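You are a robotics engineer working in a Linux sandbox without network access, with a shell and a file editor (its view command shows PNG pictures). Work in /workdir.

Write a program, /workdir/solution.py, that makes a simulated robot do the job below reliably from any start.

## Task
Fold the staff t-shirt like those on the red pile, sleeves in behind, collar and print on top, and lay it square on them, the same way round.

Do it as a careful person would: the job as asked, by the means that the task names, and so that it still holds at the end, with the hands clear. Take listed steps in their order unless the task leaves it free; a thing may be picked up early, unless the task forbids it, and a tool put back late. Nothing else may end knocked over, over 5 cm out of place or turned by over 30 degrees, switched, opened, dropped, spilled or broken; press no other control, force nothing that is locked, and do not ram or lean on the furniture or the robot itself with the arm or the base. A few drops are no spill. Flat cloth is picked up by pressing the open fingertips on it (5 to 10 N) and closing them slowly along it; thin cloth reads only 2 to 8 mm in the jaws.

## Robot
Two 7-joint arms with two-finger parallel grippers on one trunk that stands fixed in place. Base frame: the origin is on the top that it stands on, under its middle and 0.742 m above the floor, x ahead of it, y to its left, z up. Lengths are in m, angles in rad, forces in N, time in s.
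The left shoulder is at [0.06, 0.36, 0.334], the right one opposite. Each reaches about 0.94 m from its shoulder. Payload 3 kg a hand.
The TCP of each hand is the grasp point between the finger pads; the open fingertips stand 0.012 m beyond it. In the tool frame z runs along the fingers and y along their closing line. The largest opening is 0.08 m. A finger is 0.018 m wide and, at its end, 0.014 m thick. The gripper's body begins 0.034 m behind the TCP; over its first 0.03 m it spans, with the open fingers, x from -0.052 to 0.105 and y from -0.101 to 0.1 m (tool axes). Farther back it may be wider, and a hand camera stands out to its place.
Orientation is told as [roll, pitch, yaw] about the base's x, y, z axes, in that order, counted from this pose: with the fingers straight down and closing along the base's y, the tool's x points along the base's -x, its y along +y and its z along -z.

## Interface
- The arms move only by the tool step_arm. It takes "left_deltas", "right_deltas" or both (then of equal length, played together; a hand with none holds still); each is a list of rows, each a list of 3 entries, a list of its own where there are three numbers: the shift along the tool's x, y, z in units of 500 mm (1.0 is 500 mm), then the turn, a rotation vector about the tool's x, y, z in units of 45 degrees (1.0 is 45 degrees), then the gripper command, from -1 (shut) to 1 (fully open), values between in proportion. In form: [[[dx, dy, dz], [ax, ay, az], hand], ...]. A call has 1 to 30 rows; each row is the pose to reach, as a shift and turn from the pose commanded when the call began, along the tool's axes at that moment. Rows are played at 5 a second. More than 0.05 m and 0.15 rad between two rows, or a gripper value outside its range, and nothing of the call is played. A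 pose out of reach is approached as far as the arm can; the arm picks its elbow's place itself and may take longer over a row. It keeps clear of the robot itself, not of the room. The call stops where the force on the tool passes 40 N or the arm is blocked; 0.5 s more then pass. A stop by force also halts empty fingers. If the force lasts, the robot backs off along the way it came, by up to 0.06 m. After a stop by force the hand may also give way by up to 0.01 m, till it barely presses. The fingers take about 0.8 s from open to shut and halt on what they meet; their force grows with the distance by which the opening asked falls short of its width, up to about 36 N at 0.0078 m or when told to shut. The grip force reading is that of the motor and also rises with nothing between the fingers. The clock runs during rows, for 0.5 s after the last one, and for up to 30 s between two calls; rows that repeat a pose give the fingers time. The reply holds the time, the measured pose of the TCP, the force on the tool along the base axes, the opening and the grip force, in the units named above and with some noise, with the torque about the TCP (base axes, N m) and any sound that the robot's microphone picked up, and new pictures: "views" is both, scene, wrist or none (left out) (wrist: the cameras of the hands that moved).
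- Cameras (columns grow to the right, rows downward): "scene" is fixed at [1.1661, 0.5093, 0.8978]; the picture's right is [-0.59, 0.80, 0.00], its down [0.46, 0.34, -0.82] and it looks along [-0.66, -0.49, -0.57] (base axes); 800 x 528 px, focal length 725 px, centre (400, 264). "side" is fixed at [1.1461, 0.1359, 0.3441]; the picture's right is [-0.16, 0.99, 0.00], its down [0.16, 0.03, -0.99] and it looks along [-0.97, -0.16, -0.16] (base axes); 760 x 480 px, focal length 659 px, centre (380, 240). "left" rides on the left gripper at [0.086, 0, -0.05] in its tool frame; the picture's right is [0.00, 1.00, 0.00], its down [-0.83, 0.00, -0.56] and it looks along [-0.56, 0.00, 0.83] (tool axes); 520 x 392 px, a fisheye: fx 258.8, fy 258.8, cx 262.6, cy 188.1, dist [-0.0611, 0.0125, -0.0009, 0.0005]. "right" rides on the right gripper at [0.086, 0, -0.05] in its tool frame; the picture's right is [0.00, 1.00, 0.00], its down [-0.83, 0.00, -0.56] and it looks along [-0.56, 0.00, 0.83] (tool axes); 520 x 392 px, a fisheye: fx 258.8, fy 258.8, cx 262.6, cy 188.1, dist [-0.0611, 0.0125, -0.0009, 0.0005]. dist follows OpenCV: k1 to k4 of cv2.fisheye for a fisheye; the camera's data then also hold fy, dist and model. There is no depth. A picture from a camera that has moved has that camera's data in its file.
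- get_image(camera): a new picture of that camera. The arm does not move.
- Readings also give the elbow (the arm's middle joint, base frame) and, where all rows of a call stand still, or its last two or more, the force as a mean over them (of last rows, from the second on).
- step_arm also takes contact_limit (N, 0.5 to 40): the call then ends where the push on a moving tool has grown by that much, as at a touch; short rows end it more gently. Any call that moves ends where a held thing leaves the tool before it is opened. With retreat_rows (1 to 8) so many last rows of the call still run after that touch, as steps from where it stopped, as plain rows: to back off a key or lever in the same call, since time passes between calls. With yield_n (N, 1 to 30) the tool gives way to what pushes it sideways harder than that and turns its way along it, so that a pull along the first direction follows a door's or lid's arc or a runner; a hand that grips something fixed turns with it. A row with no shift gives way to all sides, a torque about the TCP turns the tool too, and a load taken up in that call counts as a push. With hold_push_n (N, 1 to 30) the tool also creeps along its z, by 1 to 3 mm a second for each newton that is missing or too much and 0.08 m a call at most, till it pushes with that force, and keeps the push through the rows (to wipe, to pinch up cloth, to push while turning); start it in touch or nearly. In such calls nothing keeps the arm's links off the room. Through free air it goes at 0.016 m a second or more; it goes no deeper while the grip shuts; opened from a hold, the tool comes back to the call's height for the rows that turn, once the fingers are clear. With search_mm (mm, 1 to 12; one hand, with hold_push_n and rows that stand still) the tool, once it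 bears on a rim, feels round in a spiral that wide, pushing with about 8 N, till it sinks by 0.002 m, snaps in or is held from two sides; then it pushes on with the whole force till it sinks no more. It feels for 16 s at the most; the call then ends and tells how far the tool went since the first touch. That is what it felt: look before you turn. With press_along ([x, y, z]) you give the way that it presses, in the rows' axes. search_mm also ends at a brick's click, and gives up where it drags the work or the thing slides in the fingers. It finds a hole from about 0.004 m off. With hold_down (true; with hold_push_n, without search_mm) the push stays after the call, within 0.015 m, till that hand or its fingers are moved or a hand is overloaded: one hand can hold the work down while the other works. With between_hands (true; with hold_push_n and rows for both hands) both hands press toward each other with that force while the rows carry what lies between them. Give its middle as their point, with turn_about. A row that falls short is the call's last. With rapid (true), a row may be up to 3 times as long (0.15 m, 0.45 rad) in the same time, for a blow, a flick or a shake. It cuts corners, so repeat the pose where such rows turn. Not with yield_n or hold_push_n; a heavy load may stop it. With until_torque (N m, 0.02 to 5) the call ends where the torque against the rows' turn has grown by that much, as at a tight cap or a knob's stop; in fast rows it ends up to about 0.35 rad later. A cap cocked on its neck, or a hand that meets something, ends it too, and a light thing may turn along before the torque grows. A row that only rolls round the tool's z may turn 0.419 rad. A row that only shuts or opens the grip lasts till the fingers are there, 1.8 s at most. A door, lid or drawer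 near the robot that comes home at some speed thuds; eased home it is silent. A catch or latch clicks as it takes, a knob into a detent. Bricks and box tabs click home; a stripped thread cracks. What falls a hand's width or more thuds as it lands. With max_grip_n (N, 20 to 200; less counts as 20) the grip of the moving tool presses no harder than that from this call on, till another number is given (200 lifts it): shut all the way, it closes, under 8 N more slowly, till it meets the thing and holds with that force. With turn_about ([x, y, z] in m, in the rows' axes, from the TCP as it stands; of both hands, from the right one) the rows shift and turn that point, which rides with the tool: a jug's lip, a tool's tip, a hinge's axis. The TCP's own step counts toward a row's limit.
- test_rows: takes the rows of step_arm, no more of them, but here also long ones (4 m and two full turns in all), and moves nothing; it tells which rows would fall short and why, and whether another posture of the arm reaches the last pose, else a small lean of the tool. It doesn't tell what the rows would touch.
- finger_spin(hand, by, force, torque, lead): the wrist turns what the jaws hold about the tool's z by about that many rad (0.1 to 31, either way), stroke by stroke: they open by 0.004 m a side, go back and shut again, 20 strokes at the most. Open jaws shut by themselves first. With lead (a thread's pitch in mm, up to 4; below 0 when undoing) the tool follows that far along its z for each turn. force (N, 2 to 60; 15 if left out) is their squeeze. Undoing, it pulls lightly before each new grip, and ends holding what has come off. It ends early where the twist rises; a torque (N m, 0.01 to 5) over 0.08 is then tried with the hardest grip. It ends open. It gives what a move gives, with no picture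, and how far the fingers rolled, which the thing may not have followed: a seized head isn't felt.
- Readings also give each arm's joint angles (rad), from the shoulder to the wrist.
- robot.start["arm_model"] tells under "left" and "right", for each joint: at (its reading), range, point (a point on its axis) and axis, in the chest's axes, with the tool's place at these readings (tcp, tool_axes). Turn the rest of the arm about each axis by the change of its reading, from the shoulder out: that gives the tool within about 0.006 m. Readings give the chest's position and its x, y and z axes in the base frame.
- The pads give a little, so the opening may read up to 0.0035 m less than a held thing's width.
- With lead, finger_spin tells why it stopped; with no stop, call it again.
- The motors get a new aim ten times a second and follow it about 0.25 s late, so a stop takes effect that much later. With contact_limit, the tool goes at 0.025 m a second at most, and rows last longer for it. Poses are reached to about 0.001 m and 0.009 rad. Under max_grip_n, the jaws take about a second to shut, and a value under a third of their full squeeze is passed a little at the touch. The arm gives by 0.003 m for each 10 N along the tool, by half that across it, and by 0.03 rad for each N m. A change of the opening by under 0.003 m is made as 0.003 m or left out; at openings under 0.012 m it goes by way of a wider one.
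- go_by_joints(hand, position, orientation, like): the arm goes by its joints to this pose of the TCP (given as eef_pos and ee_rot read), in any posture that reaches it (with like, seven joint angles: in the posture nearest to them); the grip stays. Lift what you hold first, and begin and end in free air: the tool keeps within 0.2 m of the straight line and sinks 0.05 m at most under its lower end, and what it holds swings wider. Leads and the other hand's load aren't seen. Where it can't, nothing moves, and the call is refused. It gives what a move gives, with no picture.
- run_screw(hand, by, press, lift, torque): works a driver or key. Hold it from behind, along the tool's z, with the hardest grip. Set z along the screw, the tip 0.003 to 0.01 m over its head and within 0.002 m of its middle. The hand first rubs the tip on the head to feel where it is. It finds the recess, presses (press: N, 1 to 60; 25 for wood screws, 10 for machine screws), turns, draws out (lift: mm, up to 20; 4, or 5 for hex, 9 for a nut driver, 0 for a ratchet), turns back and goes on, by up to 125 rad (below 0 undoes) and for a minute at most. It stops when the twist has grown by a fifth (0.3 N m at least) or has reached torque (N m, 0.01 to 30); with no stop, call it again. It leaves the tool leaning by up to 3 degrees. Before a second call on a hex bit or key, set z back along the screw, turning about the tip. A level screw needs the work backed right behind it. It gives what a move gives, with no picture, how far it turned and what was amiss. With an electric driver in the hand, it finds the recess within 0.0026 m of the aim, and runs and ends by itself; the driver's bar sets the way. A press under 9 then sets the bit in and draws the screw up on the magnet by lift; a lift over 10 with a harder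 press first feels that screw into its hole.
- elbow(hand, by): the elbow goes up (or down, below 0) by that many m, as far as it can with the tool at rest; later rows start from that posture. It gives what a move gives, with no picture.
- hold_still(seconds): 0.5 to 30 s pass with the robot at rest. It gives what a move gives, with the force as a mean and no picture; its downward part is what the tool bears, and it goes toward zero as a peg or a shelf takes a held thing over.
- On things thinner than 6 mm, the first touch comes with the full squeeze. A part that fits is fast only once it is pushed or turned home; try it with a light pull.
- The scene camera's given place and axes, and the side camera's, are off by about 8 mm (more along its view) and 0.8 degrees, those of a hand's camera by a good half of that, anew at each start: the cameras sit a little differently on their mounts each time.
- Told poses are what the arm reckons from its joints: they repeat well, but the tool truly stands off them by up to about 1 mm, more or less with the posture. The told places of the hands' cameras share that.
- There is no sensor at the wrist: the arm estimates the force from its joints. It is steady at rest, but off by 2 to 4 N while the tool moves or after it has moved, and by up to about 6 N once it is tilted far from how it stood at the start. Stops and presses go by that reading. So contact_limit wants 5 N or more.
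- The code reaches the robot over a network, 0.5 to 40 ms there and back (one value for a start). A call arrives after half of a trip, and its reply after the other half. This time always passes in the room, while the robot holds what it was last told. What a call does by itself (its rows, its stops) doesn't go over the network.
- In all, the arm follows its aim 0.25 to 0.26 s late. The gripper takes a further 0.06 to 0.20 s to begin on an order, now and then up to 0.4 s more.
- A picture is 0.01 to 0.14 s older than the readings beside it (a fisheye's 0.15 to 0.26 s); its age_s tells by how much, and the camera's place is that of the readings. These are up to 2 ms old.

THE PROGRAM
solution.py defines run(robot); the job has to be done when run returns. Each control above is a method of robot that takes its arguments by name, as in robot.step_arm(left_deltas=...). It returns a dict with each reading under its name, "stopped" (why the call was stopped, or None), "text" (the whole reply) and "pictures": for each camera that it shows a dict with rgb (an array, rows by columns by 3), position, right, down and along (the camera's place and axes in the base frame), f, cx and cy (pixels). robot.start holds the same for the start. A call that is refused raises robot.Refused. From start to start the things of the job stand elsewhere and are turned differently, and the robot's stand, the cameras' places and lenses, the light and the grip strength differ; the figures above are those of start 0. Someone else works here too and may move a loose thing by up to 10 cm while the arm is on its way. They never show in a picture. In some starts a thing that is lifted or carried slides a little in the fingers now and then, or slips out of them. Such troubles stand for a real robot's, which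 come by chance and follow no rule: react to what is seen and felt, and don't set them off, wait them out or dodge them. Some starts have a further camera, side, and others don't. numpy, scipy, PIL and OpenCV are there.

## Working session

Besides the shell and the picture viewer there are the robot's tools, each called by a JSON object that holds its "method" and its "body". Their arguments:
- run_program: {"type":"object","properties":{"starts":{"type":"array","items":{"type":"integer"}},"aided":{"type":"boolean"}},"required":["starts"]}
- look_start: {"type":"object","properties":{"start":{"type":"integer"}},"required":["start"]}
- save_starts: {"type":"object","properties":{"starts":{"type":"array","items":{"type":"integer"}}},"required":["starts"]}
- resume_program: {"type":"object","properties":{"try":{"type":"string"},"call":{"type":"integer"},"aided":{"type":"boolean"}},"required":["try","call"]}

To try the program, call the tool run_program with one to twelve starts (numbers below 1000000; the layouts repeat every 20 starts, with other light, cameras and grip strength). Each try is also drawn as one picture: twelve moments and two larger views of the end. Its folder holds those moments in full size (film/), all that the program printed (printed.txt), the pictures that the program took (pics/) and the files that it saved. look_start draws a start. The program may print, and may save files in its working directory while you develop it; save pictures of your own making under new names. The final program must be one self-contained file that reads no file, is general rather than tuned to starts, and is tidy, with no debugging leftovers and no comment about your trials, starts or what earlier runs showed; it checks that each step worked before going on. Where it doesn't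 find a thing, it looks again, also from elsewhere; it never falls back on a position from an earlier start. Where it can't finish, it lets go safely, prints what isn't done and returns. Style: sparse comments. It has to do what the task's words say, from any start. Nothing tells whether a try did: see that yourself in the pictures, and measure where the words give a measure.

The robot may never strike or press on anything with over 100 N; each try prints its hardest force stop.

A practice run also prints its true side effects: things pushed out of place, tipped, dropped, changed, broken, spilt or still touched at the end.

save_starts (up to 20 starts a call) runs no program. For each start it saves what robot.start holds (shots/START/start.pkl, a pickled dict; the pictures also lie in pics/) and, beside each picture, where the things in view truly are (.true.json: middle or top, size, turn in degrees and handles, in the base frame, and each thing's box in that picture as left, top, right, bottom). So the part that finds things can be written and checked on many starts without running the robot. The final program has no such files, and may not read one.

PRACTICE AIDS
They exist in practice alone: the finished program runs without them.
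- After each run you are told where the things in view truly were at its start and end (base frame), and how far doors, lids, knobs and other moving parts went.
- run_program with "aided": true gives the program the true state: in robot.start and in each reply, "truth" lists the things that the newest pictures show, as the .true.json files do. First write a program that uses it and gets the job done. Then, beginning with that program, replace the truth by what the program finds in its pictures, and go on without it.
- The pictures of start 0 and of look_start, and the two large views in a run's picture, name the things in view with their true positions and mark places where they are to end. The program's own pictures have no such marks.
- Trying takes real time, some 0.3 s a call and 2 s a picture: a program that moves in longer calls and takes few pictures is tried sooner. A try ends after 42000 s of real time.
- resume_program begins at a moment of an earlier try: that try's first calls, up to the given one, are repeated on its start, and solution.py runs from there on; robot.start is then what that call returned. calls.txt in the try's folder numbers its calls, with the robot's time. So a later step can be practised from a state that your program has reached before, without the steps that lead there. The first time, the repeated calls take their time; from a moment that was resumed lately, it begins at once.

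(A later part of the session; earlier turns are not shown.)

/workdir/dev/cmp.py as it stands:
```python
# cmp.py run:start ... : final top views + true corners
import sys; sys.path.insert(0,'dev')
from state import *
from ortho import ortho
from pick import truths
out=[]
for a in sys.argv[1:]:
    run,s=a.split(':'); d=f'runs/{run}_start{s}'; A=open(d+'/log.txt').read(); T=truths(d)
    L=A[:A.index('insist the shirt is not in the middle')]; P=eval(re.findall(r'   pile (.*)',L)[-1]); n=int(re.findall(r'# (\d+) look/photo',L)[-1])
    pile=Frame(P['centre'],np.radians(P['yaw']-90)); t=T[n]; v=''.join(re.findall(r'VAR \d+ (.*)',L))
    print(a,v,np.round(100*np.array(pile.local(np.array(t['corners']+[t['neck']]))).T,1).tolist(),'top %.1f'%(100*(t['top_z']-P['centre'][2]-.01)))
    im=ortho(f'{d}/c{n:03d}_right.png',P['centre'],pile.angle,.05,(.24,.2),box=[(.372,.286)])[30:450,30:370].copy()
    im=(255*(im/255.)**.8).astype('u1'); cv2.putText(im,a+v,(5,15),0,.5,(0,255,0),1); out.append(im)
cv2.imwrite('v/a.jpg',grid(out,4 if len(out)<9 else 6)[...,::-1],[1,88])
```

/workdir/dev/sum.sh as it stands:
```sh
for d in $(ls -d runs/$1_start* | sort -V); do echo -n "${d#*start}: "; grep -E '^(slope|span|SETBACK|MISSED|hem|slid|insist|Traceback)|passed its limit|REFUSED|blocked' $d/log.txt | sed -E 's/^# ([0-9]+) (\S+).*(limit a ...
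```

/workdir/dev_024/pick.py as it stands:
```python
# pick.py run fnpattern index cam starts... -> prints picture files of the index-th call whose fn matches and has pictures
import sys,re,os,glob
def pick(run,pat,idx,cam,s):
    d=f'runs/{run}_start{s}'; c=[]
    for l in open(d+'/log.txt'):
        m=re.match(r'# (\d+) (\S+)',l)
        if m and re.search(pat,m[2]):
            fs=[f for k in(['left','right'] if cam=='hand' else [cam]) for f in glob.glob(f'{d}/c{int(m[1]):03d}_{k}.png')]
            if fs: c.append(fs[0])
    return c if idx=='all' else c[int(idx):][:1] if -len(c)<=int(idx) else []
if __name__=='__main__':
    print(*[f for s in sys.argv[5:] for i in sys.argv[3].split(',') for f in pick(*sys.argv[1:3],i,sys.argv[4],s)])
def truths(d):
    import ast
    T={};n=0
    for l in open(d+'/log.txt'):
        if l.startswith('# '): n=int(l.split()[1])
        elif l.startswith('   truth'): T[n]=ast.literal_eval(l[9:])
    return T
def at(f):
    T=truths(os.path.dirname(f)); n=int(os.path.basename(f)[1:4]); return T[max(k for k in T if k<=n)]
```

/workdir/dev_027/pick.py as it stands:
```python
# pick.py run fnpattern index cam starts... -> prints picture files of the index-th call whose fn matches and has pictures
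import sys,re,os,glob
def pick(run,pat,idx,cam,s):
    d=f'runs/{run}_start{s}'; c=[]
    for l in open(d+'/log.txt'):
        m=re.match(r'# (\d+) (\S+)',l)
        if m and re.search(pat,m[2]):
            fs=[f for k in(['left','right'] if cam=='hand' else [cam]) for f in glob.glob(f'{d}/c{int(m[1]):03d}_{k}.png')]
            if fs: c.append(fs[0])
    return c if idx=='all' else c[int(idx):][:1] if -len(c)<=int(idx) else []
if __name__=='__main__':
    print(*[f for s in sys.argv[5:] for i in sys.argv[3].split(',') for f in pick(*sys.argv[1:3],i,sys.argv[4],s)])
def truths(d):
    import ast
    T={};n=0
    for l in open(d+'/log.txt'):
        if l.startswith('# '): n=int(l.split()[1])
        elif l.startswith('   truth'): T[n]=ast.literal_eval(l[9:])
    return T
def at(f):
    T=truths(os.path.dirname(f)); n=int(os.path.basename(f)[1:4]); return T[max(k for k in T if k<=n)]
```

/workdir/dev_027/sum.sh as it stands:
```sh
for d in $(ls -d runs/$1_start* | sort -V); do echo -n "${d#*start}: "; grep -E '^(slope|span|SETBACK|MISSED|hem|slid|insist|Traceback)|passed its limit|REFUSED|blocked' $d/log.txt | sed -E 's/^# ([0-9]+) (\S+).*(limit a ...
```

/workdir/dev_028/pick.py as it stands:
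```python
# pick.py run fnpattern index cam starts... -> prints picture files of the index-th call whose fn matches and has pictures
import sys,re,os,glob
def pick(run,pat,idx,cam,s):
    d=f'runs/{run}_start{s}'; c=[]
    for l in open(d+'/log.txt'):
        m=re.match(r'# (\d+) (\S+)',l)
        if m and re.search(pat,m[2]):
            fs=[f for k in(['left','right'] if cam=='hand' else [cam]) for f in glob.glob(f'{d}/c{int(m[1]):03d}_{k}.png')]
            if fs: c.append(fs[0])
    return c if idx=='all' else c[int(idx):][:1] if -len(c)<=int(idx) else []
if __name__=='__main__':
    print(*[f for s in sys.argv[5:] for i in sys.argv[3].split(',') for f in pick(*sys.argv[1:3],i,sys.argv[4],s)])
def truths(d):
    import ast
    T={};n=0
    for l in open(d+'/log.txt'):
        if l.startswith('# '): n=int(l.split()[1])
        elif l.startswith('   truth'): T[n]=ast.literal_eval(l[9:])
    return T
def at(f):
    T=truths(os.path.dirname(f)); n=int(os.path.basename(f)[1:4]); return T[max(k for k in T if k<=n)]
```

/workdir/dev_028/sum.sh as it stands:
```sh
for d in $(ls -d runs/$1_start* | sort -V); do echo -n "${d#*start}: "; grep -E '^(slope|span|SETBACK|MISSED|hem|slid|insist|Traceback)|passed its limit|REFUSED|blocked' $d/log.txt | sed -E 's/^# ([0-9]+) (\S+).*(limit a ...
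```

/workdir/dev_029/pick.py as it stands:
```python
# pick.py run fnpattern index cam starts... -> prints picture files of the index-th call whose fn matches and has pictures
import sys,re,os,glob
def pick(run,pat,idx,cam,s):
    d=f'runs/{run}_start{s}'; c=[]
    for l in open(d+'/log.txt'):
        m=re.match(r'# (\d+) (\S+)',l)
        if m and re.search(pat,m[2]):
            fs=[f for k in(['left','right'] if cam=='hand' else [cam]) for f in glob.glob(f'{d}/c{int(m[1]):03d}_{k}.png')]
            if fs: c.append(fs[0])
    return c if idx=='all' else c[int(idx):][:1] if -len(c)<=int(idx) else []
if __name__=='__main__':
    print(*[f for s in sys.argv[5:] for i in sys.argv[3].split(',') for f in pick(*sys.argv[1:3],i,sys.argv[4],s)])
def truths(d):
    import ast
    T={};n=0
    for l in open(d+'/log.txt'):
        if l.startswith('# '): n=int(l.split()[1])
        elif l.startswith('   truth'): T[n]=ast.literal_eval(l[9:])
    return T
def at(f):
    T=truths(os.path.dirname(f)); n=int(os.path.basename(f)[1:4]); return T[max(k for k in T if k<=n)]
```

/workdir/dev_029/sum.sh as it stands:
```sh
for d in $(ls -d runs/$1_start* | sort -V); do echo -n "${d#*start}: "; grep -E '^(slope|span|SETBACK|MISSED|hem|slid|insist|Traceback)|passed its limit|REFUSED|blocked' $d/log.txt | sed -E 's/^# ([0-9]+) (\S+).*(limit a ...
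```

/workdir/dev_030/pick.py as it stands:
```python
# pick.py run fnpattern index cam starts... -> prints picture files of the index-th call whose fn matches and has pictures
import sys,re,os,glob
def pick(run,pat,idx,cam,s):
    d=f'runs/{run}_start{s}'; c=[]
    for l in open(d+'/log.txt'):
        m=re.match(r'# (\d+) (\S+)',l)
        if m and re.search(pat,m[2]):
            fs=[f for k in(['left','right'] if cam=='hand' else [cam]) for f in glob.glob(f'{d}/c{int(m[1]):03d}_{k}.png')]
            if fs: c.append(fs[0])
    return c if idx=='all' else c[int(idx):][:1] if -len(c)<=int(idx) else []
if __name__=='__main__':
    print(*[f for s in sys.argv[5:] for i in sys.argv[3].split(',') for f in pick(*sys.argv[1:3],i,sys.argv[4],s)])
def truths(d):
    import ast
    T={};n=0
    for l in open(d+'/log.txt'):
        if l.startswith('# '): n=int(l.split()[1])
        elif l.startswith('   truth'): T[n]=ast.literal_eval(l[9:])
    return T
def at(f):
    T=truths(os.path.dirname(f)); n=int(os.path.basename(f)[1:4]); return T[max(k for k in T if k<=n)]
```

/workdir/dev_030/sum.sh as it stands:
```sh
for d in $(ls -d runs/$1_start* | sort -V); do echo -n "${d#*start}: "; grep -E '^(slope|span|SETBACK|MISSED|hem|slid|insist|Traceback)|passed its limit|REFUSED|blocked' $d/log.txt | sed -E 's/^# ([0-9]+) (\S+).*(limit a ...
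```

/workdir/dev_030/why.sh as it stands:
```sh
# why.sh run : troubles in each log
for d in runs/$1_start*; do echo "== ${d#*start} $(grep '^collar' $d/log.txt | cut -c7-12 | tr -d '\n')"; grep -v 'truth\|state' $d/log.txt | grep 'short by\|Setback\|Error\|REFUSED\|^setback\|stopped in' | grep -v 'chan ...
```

```bash
cd /workdir; sh dev/sum.sh 042 | cut -c1-200; awk '/^crease/{f=1} f' runs/042_start196/log.txt | grep -vE '^   (truth|pile)' | sed -E 's/, \[[-0-9., ]*\]\)/)/g; s/approached as far as the arm can//' | cut -c1-230 | sed -n 28,75p
```

```text
180: span .6972;slope .4346;hem [.048, .232];[.0, .0];[.0051, .0081];.006;[.0044, .0031];[.012, .024, .0125, .0115];
181: span .7011;slope .4108;hem [.065, .243];[.0, .0];[.0035, .0082];.008;[.0035, .0039];[.004, .017, .0135, .0075];
183: span .7025;slope .4134;hem [.049, .232];[.0, .0];[.0041, .0011];.014;[.004, .0042];[.007, .016, .0105, .0085];
185: slid [.004, .013, -2.838] [-.006, .058, 13.328];span .6858;slope .4358;hem [.056, .209];[.0, .0];[.0103, .013];.01;[.0123, .0038];[.014, .008, .0305, .0165];slid [-.007, .005, -1.126] [-.007, .00
186: span .702;slope .4016;hem [.025, .202];[.0, .0];[.0018, .0084];.005;[.0013, .0049];[.005, .001, .0075, .0185];
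187: slid [.002, .005, -.224] [-.0, .024, 6.747];span .7065;slope .4133;hem [.053, .241];[.0, .0];[.0069, .0108];.021;[.0043, .0016];[.005, .001, .0015, .0005];slid [-.007, .005, -.48] [-.007, .005, -
188: span .7085;slope .4309;hem [.07, .267];[.0, .0];[.0153, .0032];.013;[.0255, .0008];[.018, .016, -.0025, .0245];
190: slid [.002, .006, -1.405] [-.001, .029, 6.772];span .6896;slope .4249;hem [.058, .234];[.0, .0];[.0034, .0083];.006;[.0019, .0109];[.008, .004, .0125, .0115];slid [-.003, .003, -1.838] [-.003, .0
191: span .7122;slope .4387;hem [.051, .251];[.0, .0];[.0056, .0206];.013;[.0021, .003];[.007, .007, .0055, .0115];
193: span .6912;slope .3925;hem [.063, .242];[.0, .0];[.0023, .0042];.012;[.0071, .0007];[.01, .004, .0005, .0125];
196: span .7131;slope .4091;hem [.038, .239];[.0, .0];[.0078, .0001];.002;
   SB 0 a pose was out of reach;
   SB 1 a pose was out of reach;
   SB 2 a pose was out of reach;
198: slid [.001, .003, -.971] [-.001, .021, 5.395];span .6878;slope .438;hem [.069, .239];[.0, .0];[.0012, .0026];.0;[.006, .0065];[.005, .013, .0125, .0055];slid [.001, -.005, 1.576] [.001, -.005, 1.
# 57 fold_shirt/lay_on_pile t 157.9 l[0.476, -0.019, 0.57] w0.0083 r[0.372, -0.254, 0.571] w0.007   
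   state ([1.016, 0.054, -0.394, 1.412, 0.283, 1.676, -1.319]) ([0.475, -0.44, 0.031, 1.881, -0.278, 2.033, -0.965]) real 38.5
# 58 fold_shirt/lay_on_pile t 159.8 l[0.538, -0.046, 0.539] w0.0083 r[0.418, -0.274, 0.542] w0.007   
   state ([0.929, 0.29, -0.403, 1.189, 0.37, 1.696, -1.384]) ([0.45, -0.375, -0.021, 1.908, -0.316, 1.922, -1.018]) real 47.0
# 59 fold_shirt/lay_on_pile t 163.5 l[0.769, -0.145, 0.307] w0.008 r[0.636, -0.369, 0.311] w0.007 ['scene', 'right', 'left']  
   state ([0.805, 0.855, -0.312, 1.108, 0.623, 0.599, -1.702]) ([0.29, 0.225, -0.202, 1.829, -0.347, 1.319, -1.173]) real 109.6
# 60 fold_shirt/lay_on_pile t 167.9 l[0.515, -0.036, 0.066] w0.008 r[0.413, -0.274, 0.067] w0.0072 ['scene', 'right', 'left']  
   state ([0.888, 0.599, -0.091, 1.979, 2.349, 0.119, -3.459]) ([0.492, 0.192, -0.087, 2.674, -1.117, 0.684, 0.049]) real 165.4
# 61 lay_on_pile/set_jaws t 169.1 l[0.515, -0.036, 0.066] w0.035 r[0.413, -0.274, 0.067] w0.0351   
   state ([0.888, 0.599, -0.089, 1.979, 2.347, 0.119, -3.457]) ([0.492, 0.192, -0.087, 2.674, -1.117, 0.684, 0.049]) real 41.1
# 62 fold_shirt/lay_on_pile t 170.4 l[0.488, -0.002, 0.121] w0.035 r[0.4, -0.235, 0.125] w0.0351   
   state ([1.038, 0.389, -0.234, 2.194, 2.215, 0.138, -3.297]) ([0.553, 0.01, -0.002, 2.698, -0.883, 0.824, -0.094]) real 32.7
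# 63 pat_edges/look t 172.9 l[0.488, -0.003, 0.164] w0.035 r[0.4, -0.235, 0.181] w0.0351   ['left hand out of reach, : row 2 (row 2: joint 6, 7 at its end (1 is at the shoulder); short by 0.015 m and 0.087 rad)']
   state ([-0.007, 0.644, 0.953, 1.911, 2.208, -0.571, -3.637]) ([0.543, -0.213, -0.106, 2.73, -0.408, 0.801, -0.634]) real 2.4
# 64 pat_edges/look t 173.6 l[0.488, -0.002, 0.165] w0.035 r[0.4, -0.234, 0.197] w0.0351   ['left hand out of reach, : row 1 (row 1: joint 6, 7 at its end (1 is at the shoulder); short by 0.023 m and 0.122 rad)']
   state ([-0.01, 0.642, 0.956, 1.913, 2.211, -0.572, -3.641]) ([0.553, -0.269, -0.143, 2.733, -0.312, 0.815, -0.74]) real 0.6
# 65 pat_edges/look t 174.3 l[0.487, -0.002, 0.164] w0.035 r[0.401, -0.234, 0.204] w0.0351   ['left hand out of reach, : row 1 (row 1: joint 6, 7 at its end (1 is at the shoulder); short by 0.023 m and 0.122 rad)']
   state ([-0.01, 0.637, 0.956, 1.918, 2.211, -0.569, -3.636]) ([0.56, -0.286, -0.159, 2.726, -0.272, 0.833, -0.778]) real 0.6
# 66 pat_edges/look t 175.0 l[0.486, -0.002, 0.166] w0.035 r[0.401, -0.234, 0.208] w0.0351   ['left hand out of reach, : row 1 (row 1: joint 6, 7 at its end (1 is at the shoulder); short by 0.023 m and 0.122 rad)']
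   state ([-0.007, 0.639, 0.958, 1.913, 2.215, -0.583, -3.632]) ([0.562, -0.302, -0.168, 2.726, -0.253, 0.84, -0.801]) real 0.6
# 67 pat_edges/look t 175.8 l[0.485, -0.002, 0.166] w0.035 r[0.401, -0.234, 0.211] w0.0351   ['left hand out of reach, : row 1 (row 1: joint 6, 7 at its end (1 is at the shoulder); short by 0.045 m and 0.244 rad)']
   state ([0.003, 0.634, 0.951, 1.916, 2.208, -0.583, -3.622]) ([0.565, -0.312, -0.178, 2.728, -0.232, 0.841, -0.822]) real 0.6
# 68 pat_edges/look t 176.5 l[0.485, -0.001, 0.167] w0.035 r[0.401, -0.233, 0.226] w0.0351   ['left hand out of reach, : row 1 (row 1: joint 6, 7 at its end (1 is at the shoulder); short by 0.036 m and 0.192 rad)']
   state ([-0.002, 0.628, 0.953, 1.92, 2.21, -0.581, -3.622]) ([0.616, -0.361, -0.257, 2.723, -0.168, 0.867, -0.892]) real 0.6
# 69 pat_edges/look t 177.2 l[0.483, -0.001, 0.168] w0.035 r[0.401, -0.234, 0.233] w0.0351   ['left hand out of reach, : row 1 (row 1: joint 6, 7 at its end (1 is at the shoulder); short by 0.036 m and 0.192 rad)']
   state ([0.017, 0.611, 0.929, 1.918, 2.246, -0.571, -3.646]) ([0.623, -0.379, -0.278, 2.714, -0.131, 0.892, -0.932]) real 0.6
# 70 look/photograph t 178.2 l[0.483, -0.002, 0.168] w0.035 r[0.401, -0.234, 0.233] w0.0351 ['scene', 'right', 'left']  ['left hand out of reach, : row 1 (row 1: joint 6, 7 at its end (1 is at the shoulder); short by 0.035 m and 0
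   state ([0.016, 0.613, 0.929, 1.918, 2.246, -0.571, -3.646]) ([0.623, -0.377, -0.278, 2.714, -0.131, 0.89, -0.93]) real 2.2
# 71 look/photograph t 178.9 l[0.482, -0.0, 0.169] w0.035 r[0.401, -0.234, 0.233] w0.0351 ['scene', 'right', 'left']  ['left hand out of reach, : row 1 (row 1: joint 6, 7 at its end (1 is at the shoulder); short by 0.036 m and 0.1
   state ([0.017, 0.606, 0.925, 1.923, 2.248, -0.569, -3.636]) ([0.623, -0.379, -0.278, 2.714, -0.131, 0.89, -0.93]) real 2.1
# 72 look/photograph t 179.7 l[0.481, -0.0, 0.169] w0.035 r[0.401, -0.234, 0.233] w0.0351 ['scene', 'right', 'left']  ['left hand out of reach, : row 1 (row 1: joint 6, 7 at its end (1 is at the shoulder); short by 0.035 m and 0.1
   state ([0.024, 0.604, 0.923, 1.925, 2.244, -0.574, -3.629]) ([0.623, -0.377, -0.278, 2.714, -0.131, 0.89, -0.93]) real 2.1
# 73 look/photograph t 180.5 l[0.479, -0.0, 0.17] w0.035 r[0.401, -0.234, 0.233] w0.0351 ['scene', 'right', 'left']  ['left hand out of reach, : row 1 (row 1: joint 6, 7 at its end (1 is at the shoulder); short by 0.035 m and 0.19
   state ([0.023, 0.599, 0.925, 1.929, 2.246, -0.574, -3.629]) ([0.623, -0.377, -0.278, 2.714, -0.131, 0.89, -0.93]) real 2.2
# 74 look/photograph t 181.3 l[0.48, -0.0, 0.171] w0.035 r[0.401, -0.234, 0.233] w0.0351 ['scene', 'right', 'left']  ['left hand out of reach, : row 1 (row 1: joint 6, 7 at its end (1 is at the shoulder); short by 0.035 m and 0.19
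   state ([0.021, 0.599, 0.929, 1.929, 2.248, -0.576, -3.63]) ([0.623, -0.379, -0.278, 2.714, -0.131, 0.89, -0.93]) real 2.0
# 75 look/photograph t 182.1 l[0.479, 0.001, 0.171] w0.035 r[0.401, -0.234, 0.233] w0.0351 ['scene', 'right', 'left']  ['left hand out of reach, : row 1 (row 1: joint 6, 7 at its end (1 is at the shoulder); short by 0.034 m and 0.
   state ([0.024, 0.592, 0.923, 1.934, 2.248, -0.574, -3.616]) ([0.623, -0.379, -0.278, 2.714, -0.131, 0.89, -0.93]) real 2.1
# 76 look/photograph t 182.8 l[0.478, 0.001, 0.172] w0.035 r[0.401, -0.234, 0.233] w0.0351 ['scene', 'right', 'left']  ['left hand out of reach, : row 1 (row 1: joint 6, 7 at its end (1 is at the shoulder); short by 0.034 m and 0.
   state ([0.045, 0.579, 0.895, 1.923, 2.292, -0.574, -3.655]) ([0.623, -0.379, -0.278, 2.714, -0.131, 0.89, -0.93]) real 2.1
SETBACK 0 a pose was out of reach
# 77 regroup/set_jaws t 184.0 l[0.478, 0.001, 0.172] w0.0795 r[0.401, -0.234, 0.233] w0.0798   
   state ([0.044, 0.581, 0.895, 1.923, 2.29, -0.574, -3.655]) ([0.623, -0.379, -0.278, 2.714, -0.131, 0.89, -0.93]) real 0.8
# 78 pinch_folded/look t 184.9 l[0.477, 0.0, 0.172] w0.0795 r[0.401, -0.234, 0.233] w0.0798   ['left hand out of reach, : row 1 (row 1: joint 6, 7 at its end (1 is at the shoulder); short by 0.033 m and 0.192 rad)']
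   state ([0.047, 0.579, 0.895, 1.923, 2.29, -0.572, -3.651]) ([0.623, -0.379, -0.278, 2.714, -0.131, 0.89, -0.93]) real 0.7
# 79 pinch_folded/look t 185.7 l[0.476, 0.001, 0.173] w0.0795 r[0.401, -0.234, 0.233] w0.0798   ['left hand out of reach, : row 1 (row 1: joint 6, 7 at its end (1 is at the shoulder); short by 0.034 m and 0.192 rad)']
   state ([0.054, 0.571, 0.89, 1.93, 2.285, -0.572, -3.641]) ([0.623, -0.379, -0.278, 2.714, -0.131, 0.89, -0.93]) real 0.6
# 80 pinch_folded/look t 186.4 l[0.475, 0.002, 0.172] w0.0795 r[0.401, -0.234, 0.233] w0.0798   ['left hand out of reach, : row 1 (row 1: joint 6, 7 at its end (1 is at the shoulder); short by 0.033 m and 0.192 rad)']
```

```bash
cd /workdir && python3 dev/cmp.py 042:{180,181,183,185,186,187,188,190,191,193,198}
```

```text
042:180  [[-15.2, 13.1], [-16.4, -12.3], [16.3, -14.2], [17.9, 12.2], [-15.9, 0.3]] top 4.1
042:181  [[-15.4, -13.4], [18.6, -13.2], [18.8, 11.9], [-14.9, 13.5], [-15.3, 0.5]] top 3.4
042:183  [[-15.8, -12.5], [16.4, -15.0], [18.5, 12.2], [-14.0, 14.3], [-15.5, 0.4]] top 3.0
042:185  [[-14.7, 13.9], [-14.8, -13.8], [20.0, -11.7], [18.9, 13.8], [-16.1, 0.7]] top 3.4
042:186  [[-16.5, -13.0], [18.2, -12.2], [18.3, 12.9], [-15.5, 14.3], [-16.6, 0.2]] top 3.5
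042:187  [[-15.0, 14.5], [-15.2, -12.7], [16.8, -10.5], [18.3, 13.0], [-15.6, -0.7]] top 3.9
042:188  [[-17.6, -13.5], [15.1, -13.6], [17.6, 12.9], [-14.5, 14.8], [-17.2, 1.3]] top 3.6
042:190  [[-14.8, 14.4], [-15.5, -13.2], [18.5, -11.3], [18.1, 13.0], [-15.9, 0.4]] top 3.3
042:191  [[-15.6, 13.7], [-15.3, -13.7], [17.3, -12.7], [18.5, 11.6], [-15.8, 0.6]] top 3.4
042:193  [[-15.0, 13.2], [-16.0, -13.3], [15.2, -12.9], [18.4, 11.7], [-15.6, 1.1]] top 4.3
042:198  [[-15.6, 13.6], [-13.6, -15.1], [19.3, -13.1], [18.3, 12.9], [-15.9, 0.5]] top 3.3
```

View /workdir/v/a.jpg

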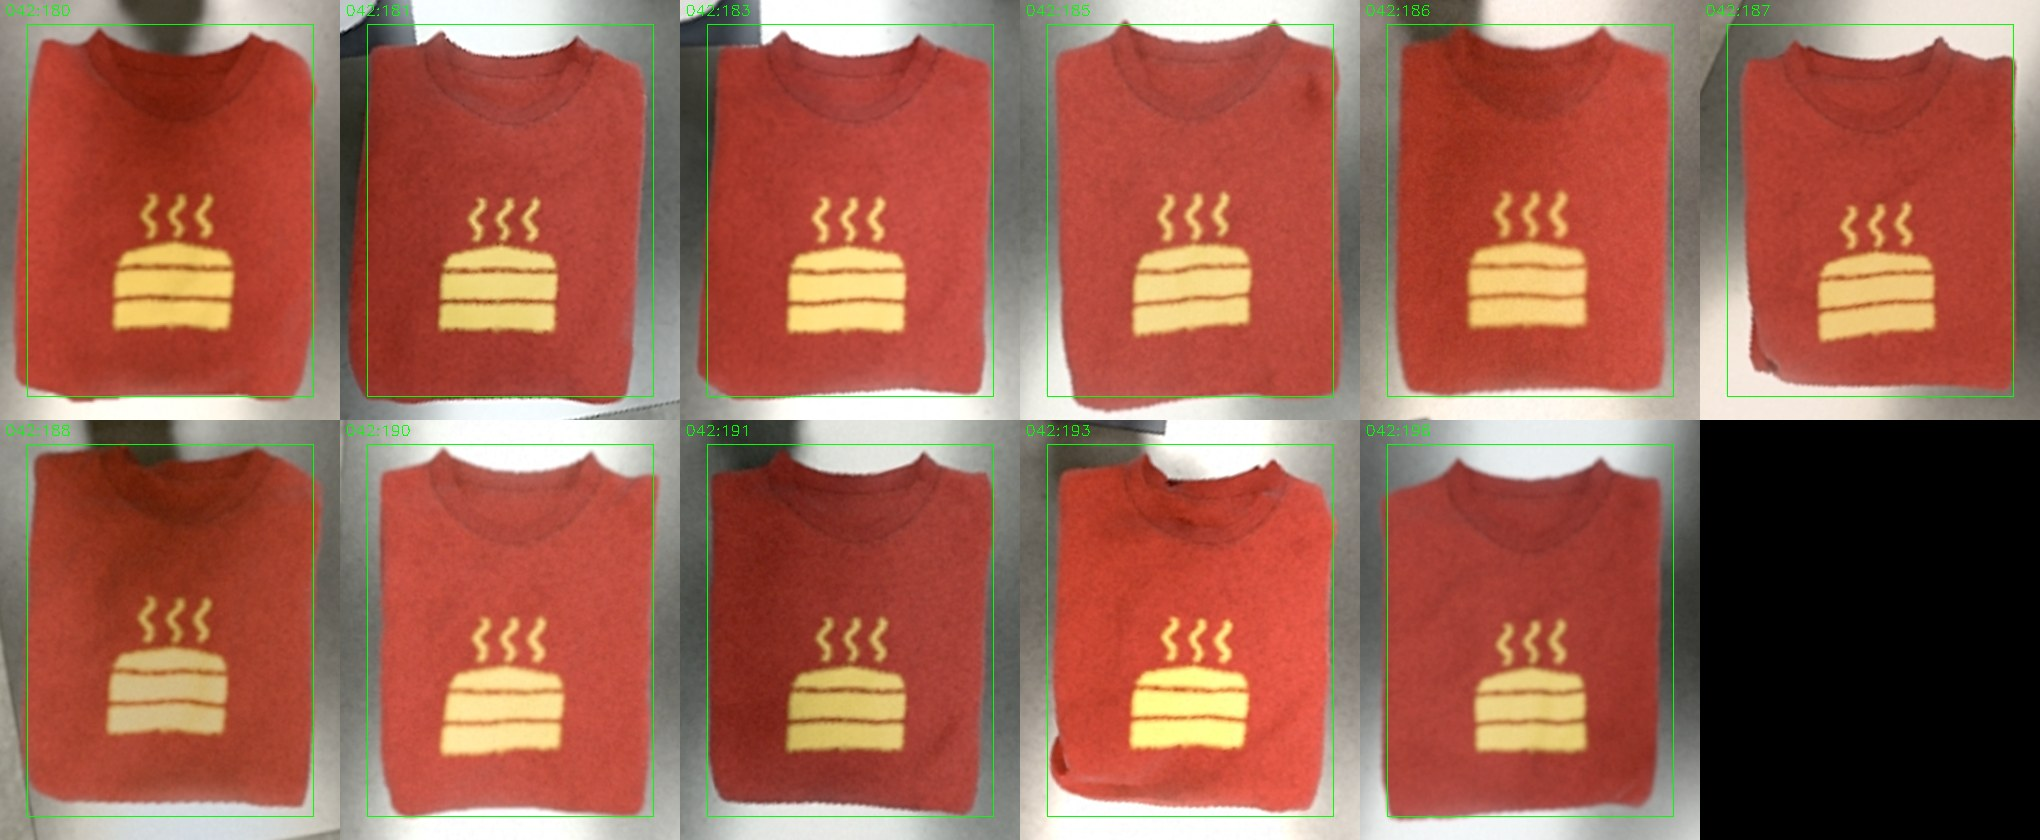

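```bash
cd /workdir && wc -l dev/*.py && cat dev/build.sh && cat dev/motion.py
```

```text
    14 dev/cmp.py
    12 dev/crop.py
    14 dev/diag.py
    11 dev/drift.py
    14 dev/e1.py
    21 dev/e2.py
    40 dev/e3.py
    99 dev/e4.py
    22 dev/e5.py
   237 dev/e6.py
    25 dev/e7.py
    24 dev/e8.py
    15 dev/e9.py
    10 dev/ed.py
    14 dev/end.py
    66 dev/fake.py
    21 dev/fin.py
    11 dev/gap.py
    26 dev/hem.py
     9 dev/hooks.py
    16 dev/jl.py
   524 dev/job.py
    11 dev/jq.py
    16 dev/lay.py
     7 dev/laypics.py
   109 dev/lib0.py
    10 dev/mont.py
   165 dev/motion.py
     8 dev/ortho.py
    24 dev/patch.py
    21 dev/pick.py
    16 dev/pin.py
   139 dev/plan.py
    15 dev/rec.py
    17 dev/res2.py
    16 dev/resume.py
    19 dev/sho.py
    13 dev/side.py
   236 dev/sight.py
    19 dev/spr.py
    33 dev/spy.py
    16 dev/st.py
    12 dev/stands.py
    16 dev/state.py
    11 dev/t_brink.py
    25 dev/t_bulge.py
    19 dev/t_col.py
    12 dev/t_col2.py
    16 dev/t_col3.py
    19 dev/t_col4.py
    22 dev/t_collar.py
     8 dev/t_corn.py
    23 dev/t_cover.py
    26 dev/t_cover2.py
    26 dev/t_e8.py
    19 dev/t_flap.py
    11 dev/t_low.py
    12 dev/t_margin.py
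    19 dev/t_plan.py
    14 dev/t_probe.py
    10 dev/t_rot.py
    19 dev/t_shear.py
    16 dev/t_shift.py
     7 dev/t_site.py
    24 dev/t_skew.py
    22 dev/t_stroke.py
    19 dev/t_survey.py
    10 dev/t_tipgap.py
    16 dev/tilt.py
    15 dev/tops.py
    11 dev/tr.py
    35 dev/vis.py
    13 dev/zoom.py
  2682 total
cd /workdir; cat dev/motion.py dev/sight.py dev/plan.py dev/job.py dev/hooks.py dev/spy.py > solution.py
import re
from contextlib import suppress

import cv2
import numpy as np
from scipy import ndimage
from scipy.optimize import least_squares
from scipy.spatial.transform import Rotation

HANDS = ("left", "right")
OTHER = {"left": "right", "right": "left"}
SIDE = {"left": 1.0, "right": -1.0}
SHOULDER = {h: np.array([0.06, 0.36 * SIDE[h], 0.334]) for h in HANDS}
UP = np.array([0.0, 0.0, 1.0])
LEVEL = np.array([1.0, 1.0, 0.0])
DOWNWARD = np.diag([-1.0, 1.0, -1.0])
CAMERA_AT = np.array([0.086, 0.0, -0.05])
CAMERA_AXES = np.array([[0, 1, 0], [-0.8268, 0, -0.5625], [-0.5625, 0, 0.8268]]).T
FAST = dict(rapid=True, step=0.07, swing=0.24)


class Setback(Exception):
    pass


def unit(v):
    v = np.asarray(v, float)
    return v / (np.linalg.norm(v, axis=-1, keepdims=True) + 1e-12)


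def length(v):
    return np.linalg.norm(v, axis=-1)


def heading(v):
    return np.arctan2(v[1], v[0])


def toward(angle):
    return np.stack([np.cos(angle), np.sin(angle), np.zeros_like(angle, float)], -1)


def wrap(angle, period=2 * np.pi):
    return (angle + period / 2) % period - period / 2


def excess(x):
    return np.maximum(x, 0)


def spin(rotvec):
    return Rotation.from_rotvec(rotvec).as_matrix()


def down(yaw):
    return spin(yaw * UP) @ DOWNWARD


def bearing(hand, p):
    return heading(p - SHOULDER[hand])


def wound(hand, p, yaw):
    """How far the wrist is turned from the middle of its range."""
    return wrap(yaw - bearing(hand, p) + 0.785 * SIDE[hand])


def easy_yaw(hand, p, yaw):
    return bearing(hand, p) - 0.785 * SIDE[hand] + wound(hand, p, yaw)


def yaw_and_tilt(turn):
    tilt = unit(np.cross(-UP, turn[:, 2])) * np.arccos(min(1, -turn[2, 2]))
    return heading(spin(-tilt) @ turn[:, 1]) - np.pi / 2, tilt


def camera_pose(place, target, right):
    along = unit(np.subtract(target, place))
    right = unit(right - along * np.dot(right, along))
    axes = np.stack([right, np.cross(along, right), along], 1)
    turn = Rotation.from_matrix(axes @ CAMERA_AXES.T).as_matrix()
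    return place - turn @ CAMERA_AT, turn


class Arms:
    """Plays steps of the form {hand: (position, orientation, opening)}; None keeps a value."""

    def __init__(self, robot):
        self.robot = robot
        self.reading = robot.start
        self.aim = {h: (*self.measured(h), 0.08 if self.width(h) > 0.02 else 0.0) for h in HANDS}

    def measured(self, hand):
        turn = Rotation.from_euler("xyz", self.reading[hand + "_ee_rot"]).as_matrix()
        return np.array(self.reading[hand + "_eef_pos"]), turn @ DOWNWARD

    def place(self, hand):
        return self.aim[hand][0]

    def width(self, hand):
        return self.reading[hand + "_gripper_width"]

    def track(self, steps, step, swing):
        now = {h: self.aim[h] for h in HANDS if any(h in s for s in steps)}
        track = {h: [] for h in now}
        for s in steps:
            goal, turns, count = {}, {}, s.get("rows", 1)
            for h, old in now.items():
                new = (*s.get(h, ()), None, None, None)
                goal[h] = tuple(o if n is None else n for o, n in zip(old, new))
                turns[h] = Rotation.from_matrix(old[1].T @ goal[h][1]).as_rotvec()
                need = max(length(goal[h][0] - old[0]) / s.get("step", step), length(turns[h]) / swing)
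                count = max(count, int(np.ceil(need - 0.01)))
            for h, (p, turn, opening) in now.items():
                track[h] += [(p + f * (goal[h][0] - p), turn @ spin(f * turns[h]), goal[h][2])
                             for f in np.arange(1, count + 1) / count]
            now = goal
        return track

    def rows(self, track):
        rows = {}
        for h, poses in track.items():
            p, turn, _ = self.aim[h]
            rows[h + "_deltas"] = [[(turn.T @ (q - p) / 0.5).tolist(),
                                    (Rotation.from_matrix(turn.T @ r).as_rotvec() * 4 / np.pi).tolist(),
                                    opening / 0.04 - 1] for q, r, opening in poses[:30]]
        return rows

    def move(self, *steps, step=0.04, swing=0.13, views=None, **options):
        """True if the hands arrive; rows that fall a little short on the way are passed over."""
        misses = 0
        while steps:
            track = self.track(steps, step, swing)
            steps = [dict(zip(track, poses)) for poses in zip(*track.values())]
            shown = {"views": views} if views and len(steps) <= 30 else {}
            self.reading = self.robot.step_arm(**self.rows(track), **options, **shown)
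            short = re.search(r"out of reach\D*(\d+)", self.reading["text"])
            played = min(int(short[1]) if short else 30, len(steps))
            reached, steps = steps[played - 1], steps[played:]
            for h, pose in reached.items():
                moved = short or self.reading["stopped"] or "hold_push_n" in options
                self.aim[h] = (*self.measured(h), pose[2]) if moved else pose
            misses += bool(short)
            if self.reading["stopped"] or misses > 6:
                return False
            if short and any(length(self.place(h) - p) > (0.08 if steps else 0.03) for h, (p, _, _) in reached.items()):
                return False
            if short and steps and misses == 1:
                self.raise_elbows(HANDS)
        return True

    def raise_elbows(self, hands, slack=0.11):
        for h in hands:
            p, turn, opening = self.aim[h]
            outward = unit(np.cross(UP, p - 0.207 * turn[:, 2] - SHOULDER[h]))
            if opening == 0.08 and abs(self.reading[h + "_joint angles"][2]) > 1.3:
                way = bearing(h, p)
                roll = SIDE[h] * (easy_yaw(h, p, yaw_and_tilt(turn)[0]) - way)
                with suppress(self.robot.Refused):
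                    self.reading = self.robot.go_by_joints(
                        hand=h, position=p.tolist(), like=[-SIDE[h] * way, 0, 0, 2, 0, 1.4, roll],
                        orientation=Rotation.from_matrix(turn @ DOWNWARD).as_euler("xyz").tolist())
            elif abs((self.reading[h + "_elbow"] - SHOULDER[h]) @ outward) > slack:
                with suppress(self.robot.Refused):
                    self.reading = self.robot.elbow(hand=h, by=0.2)
```

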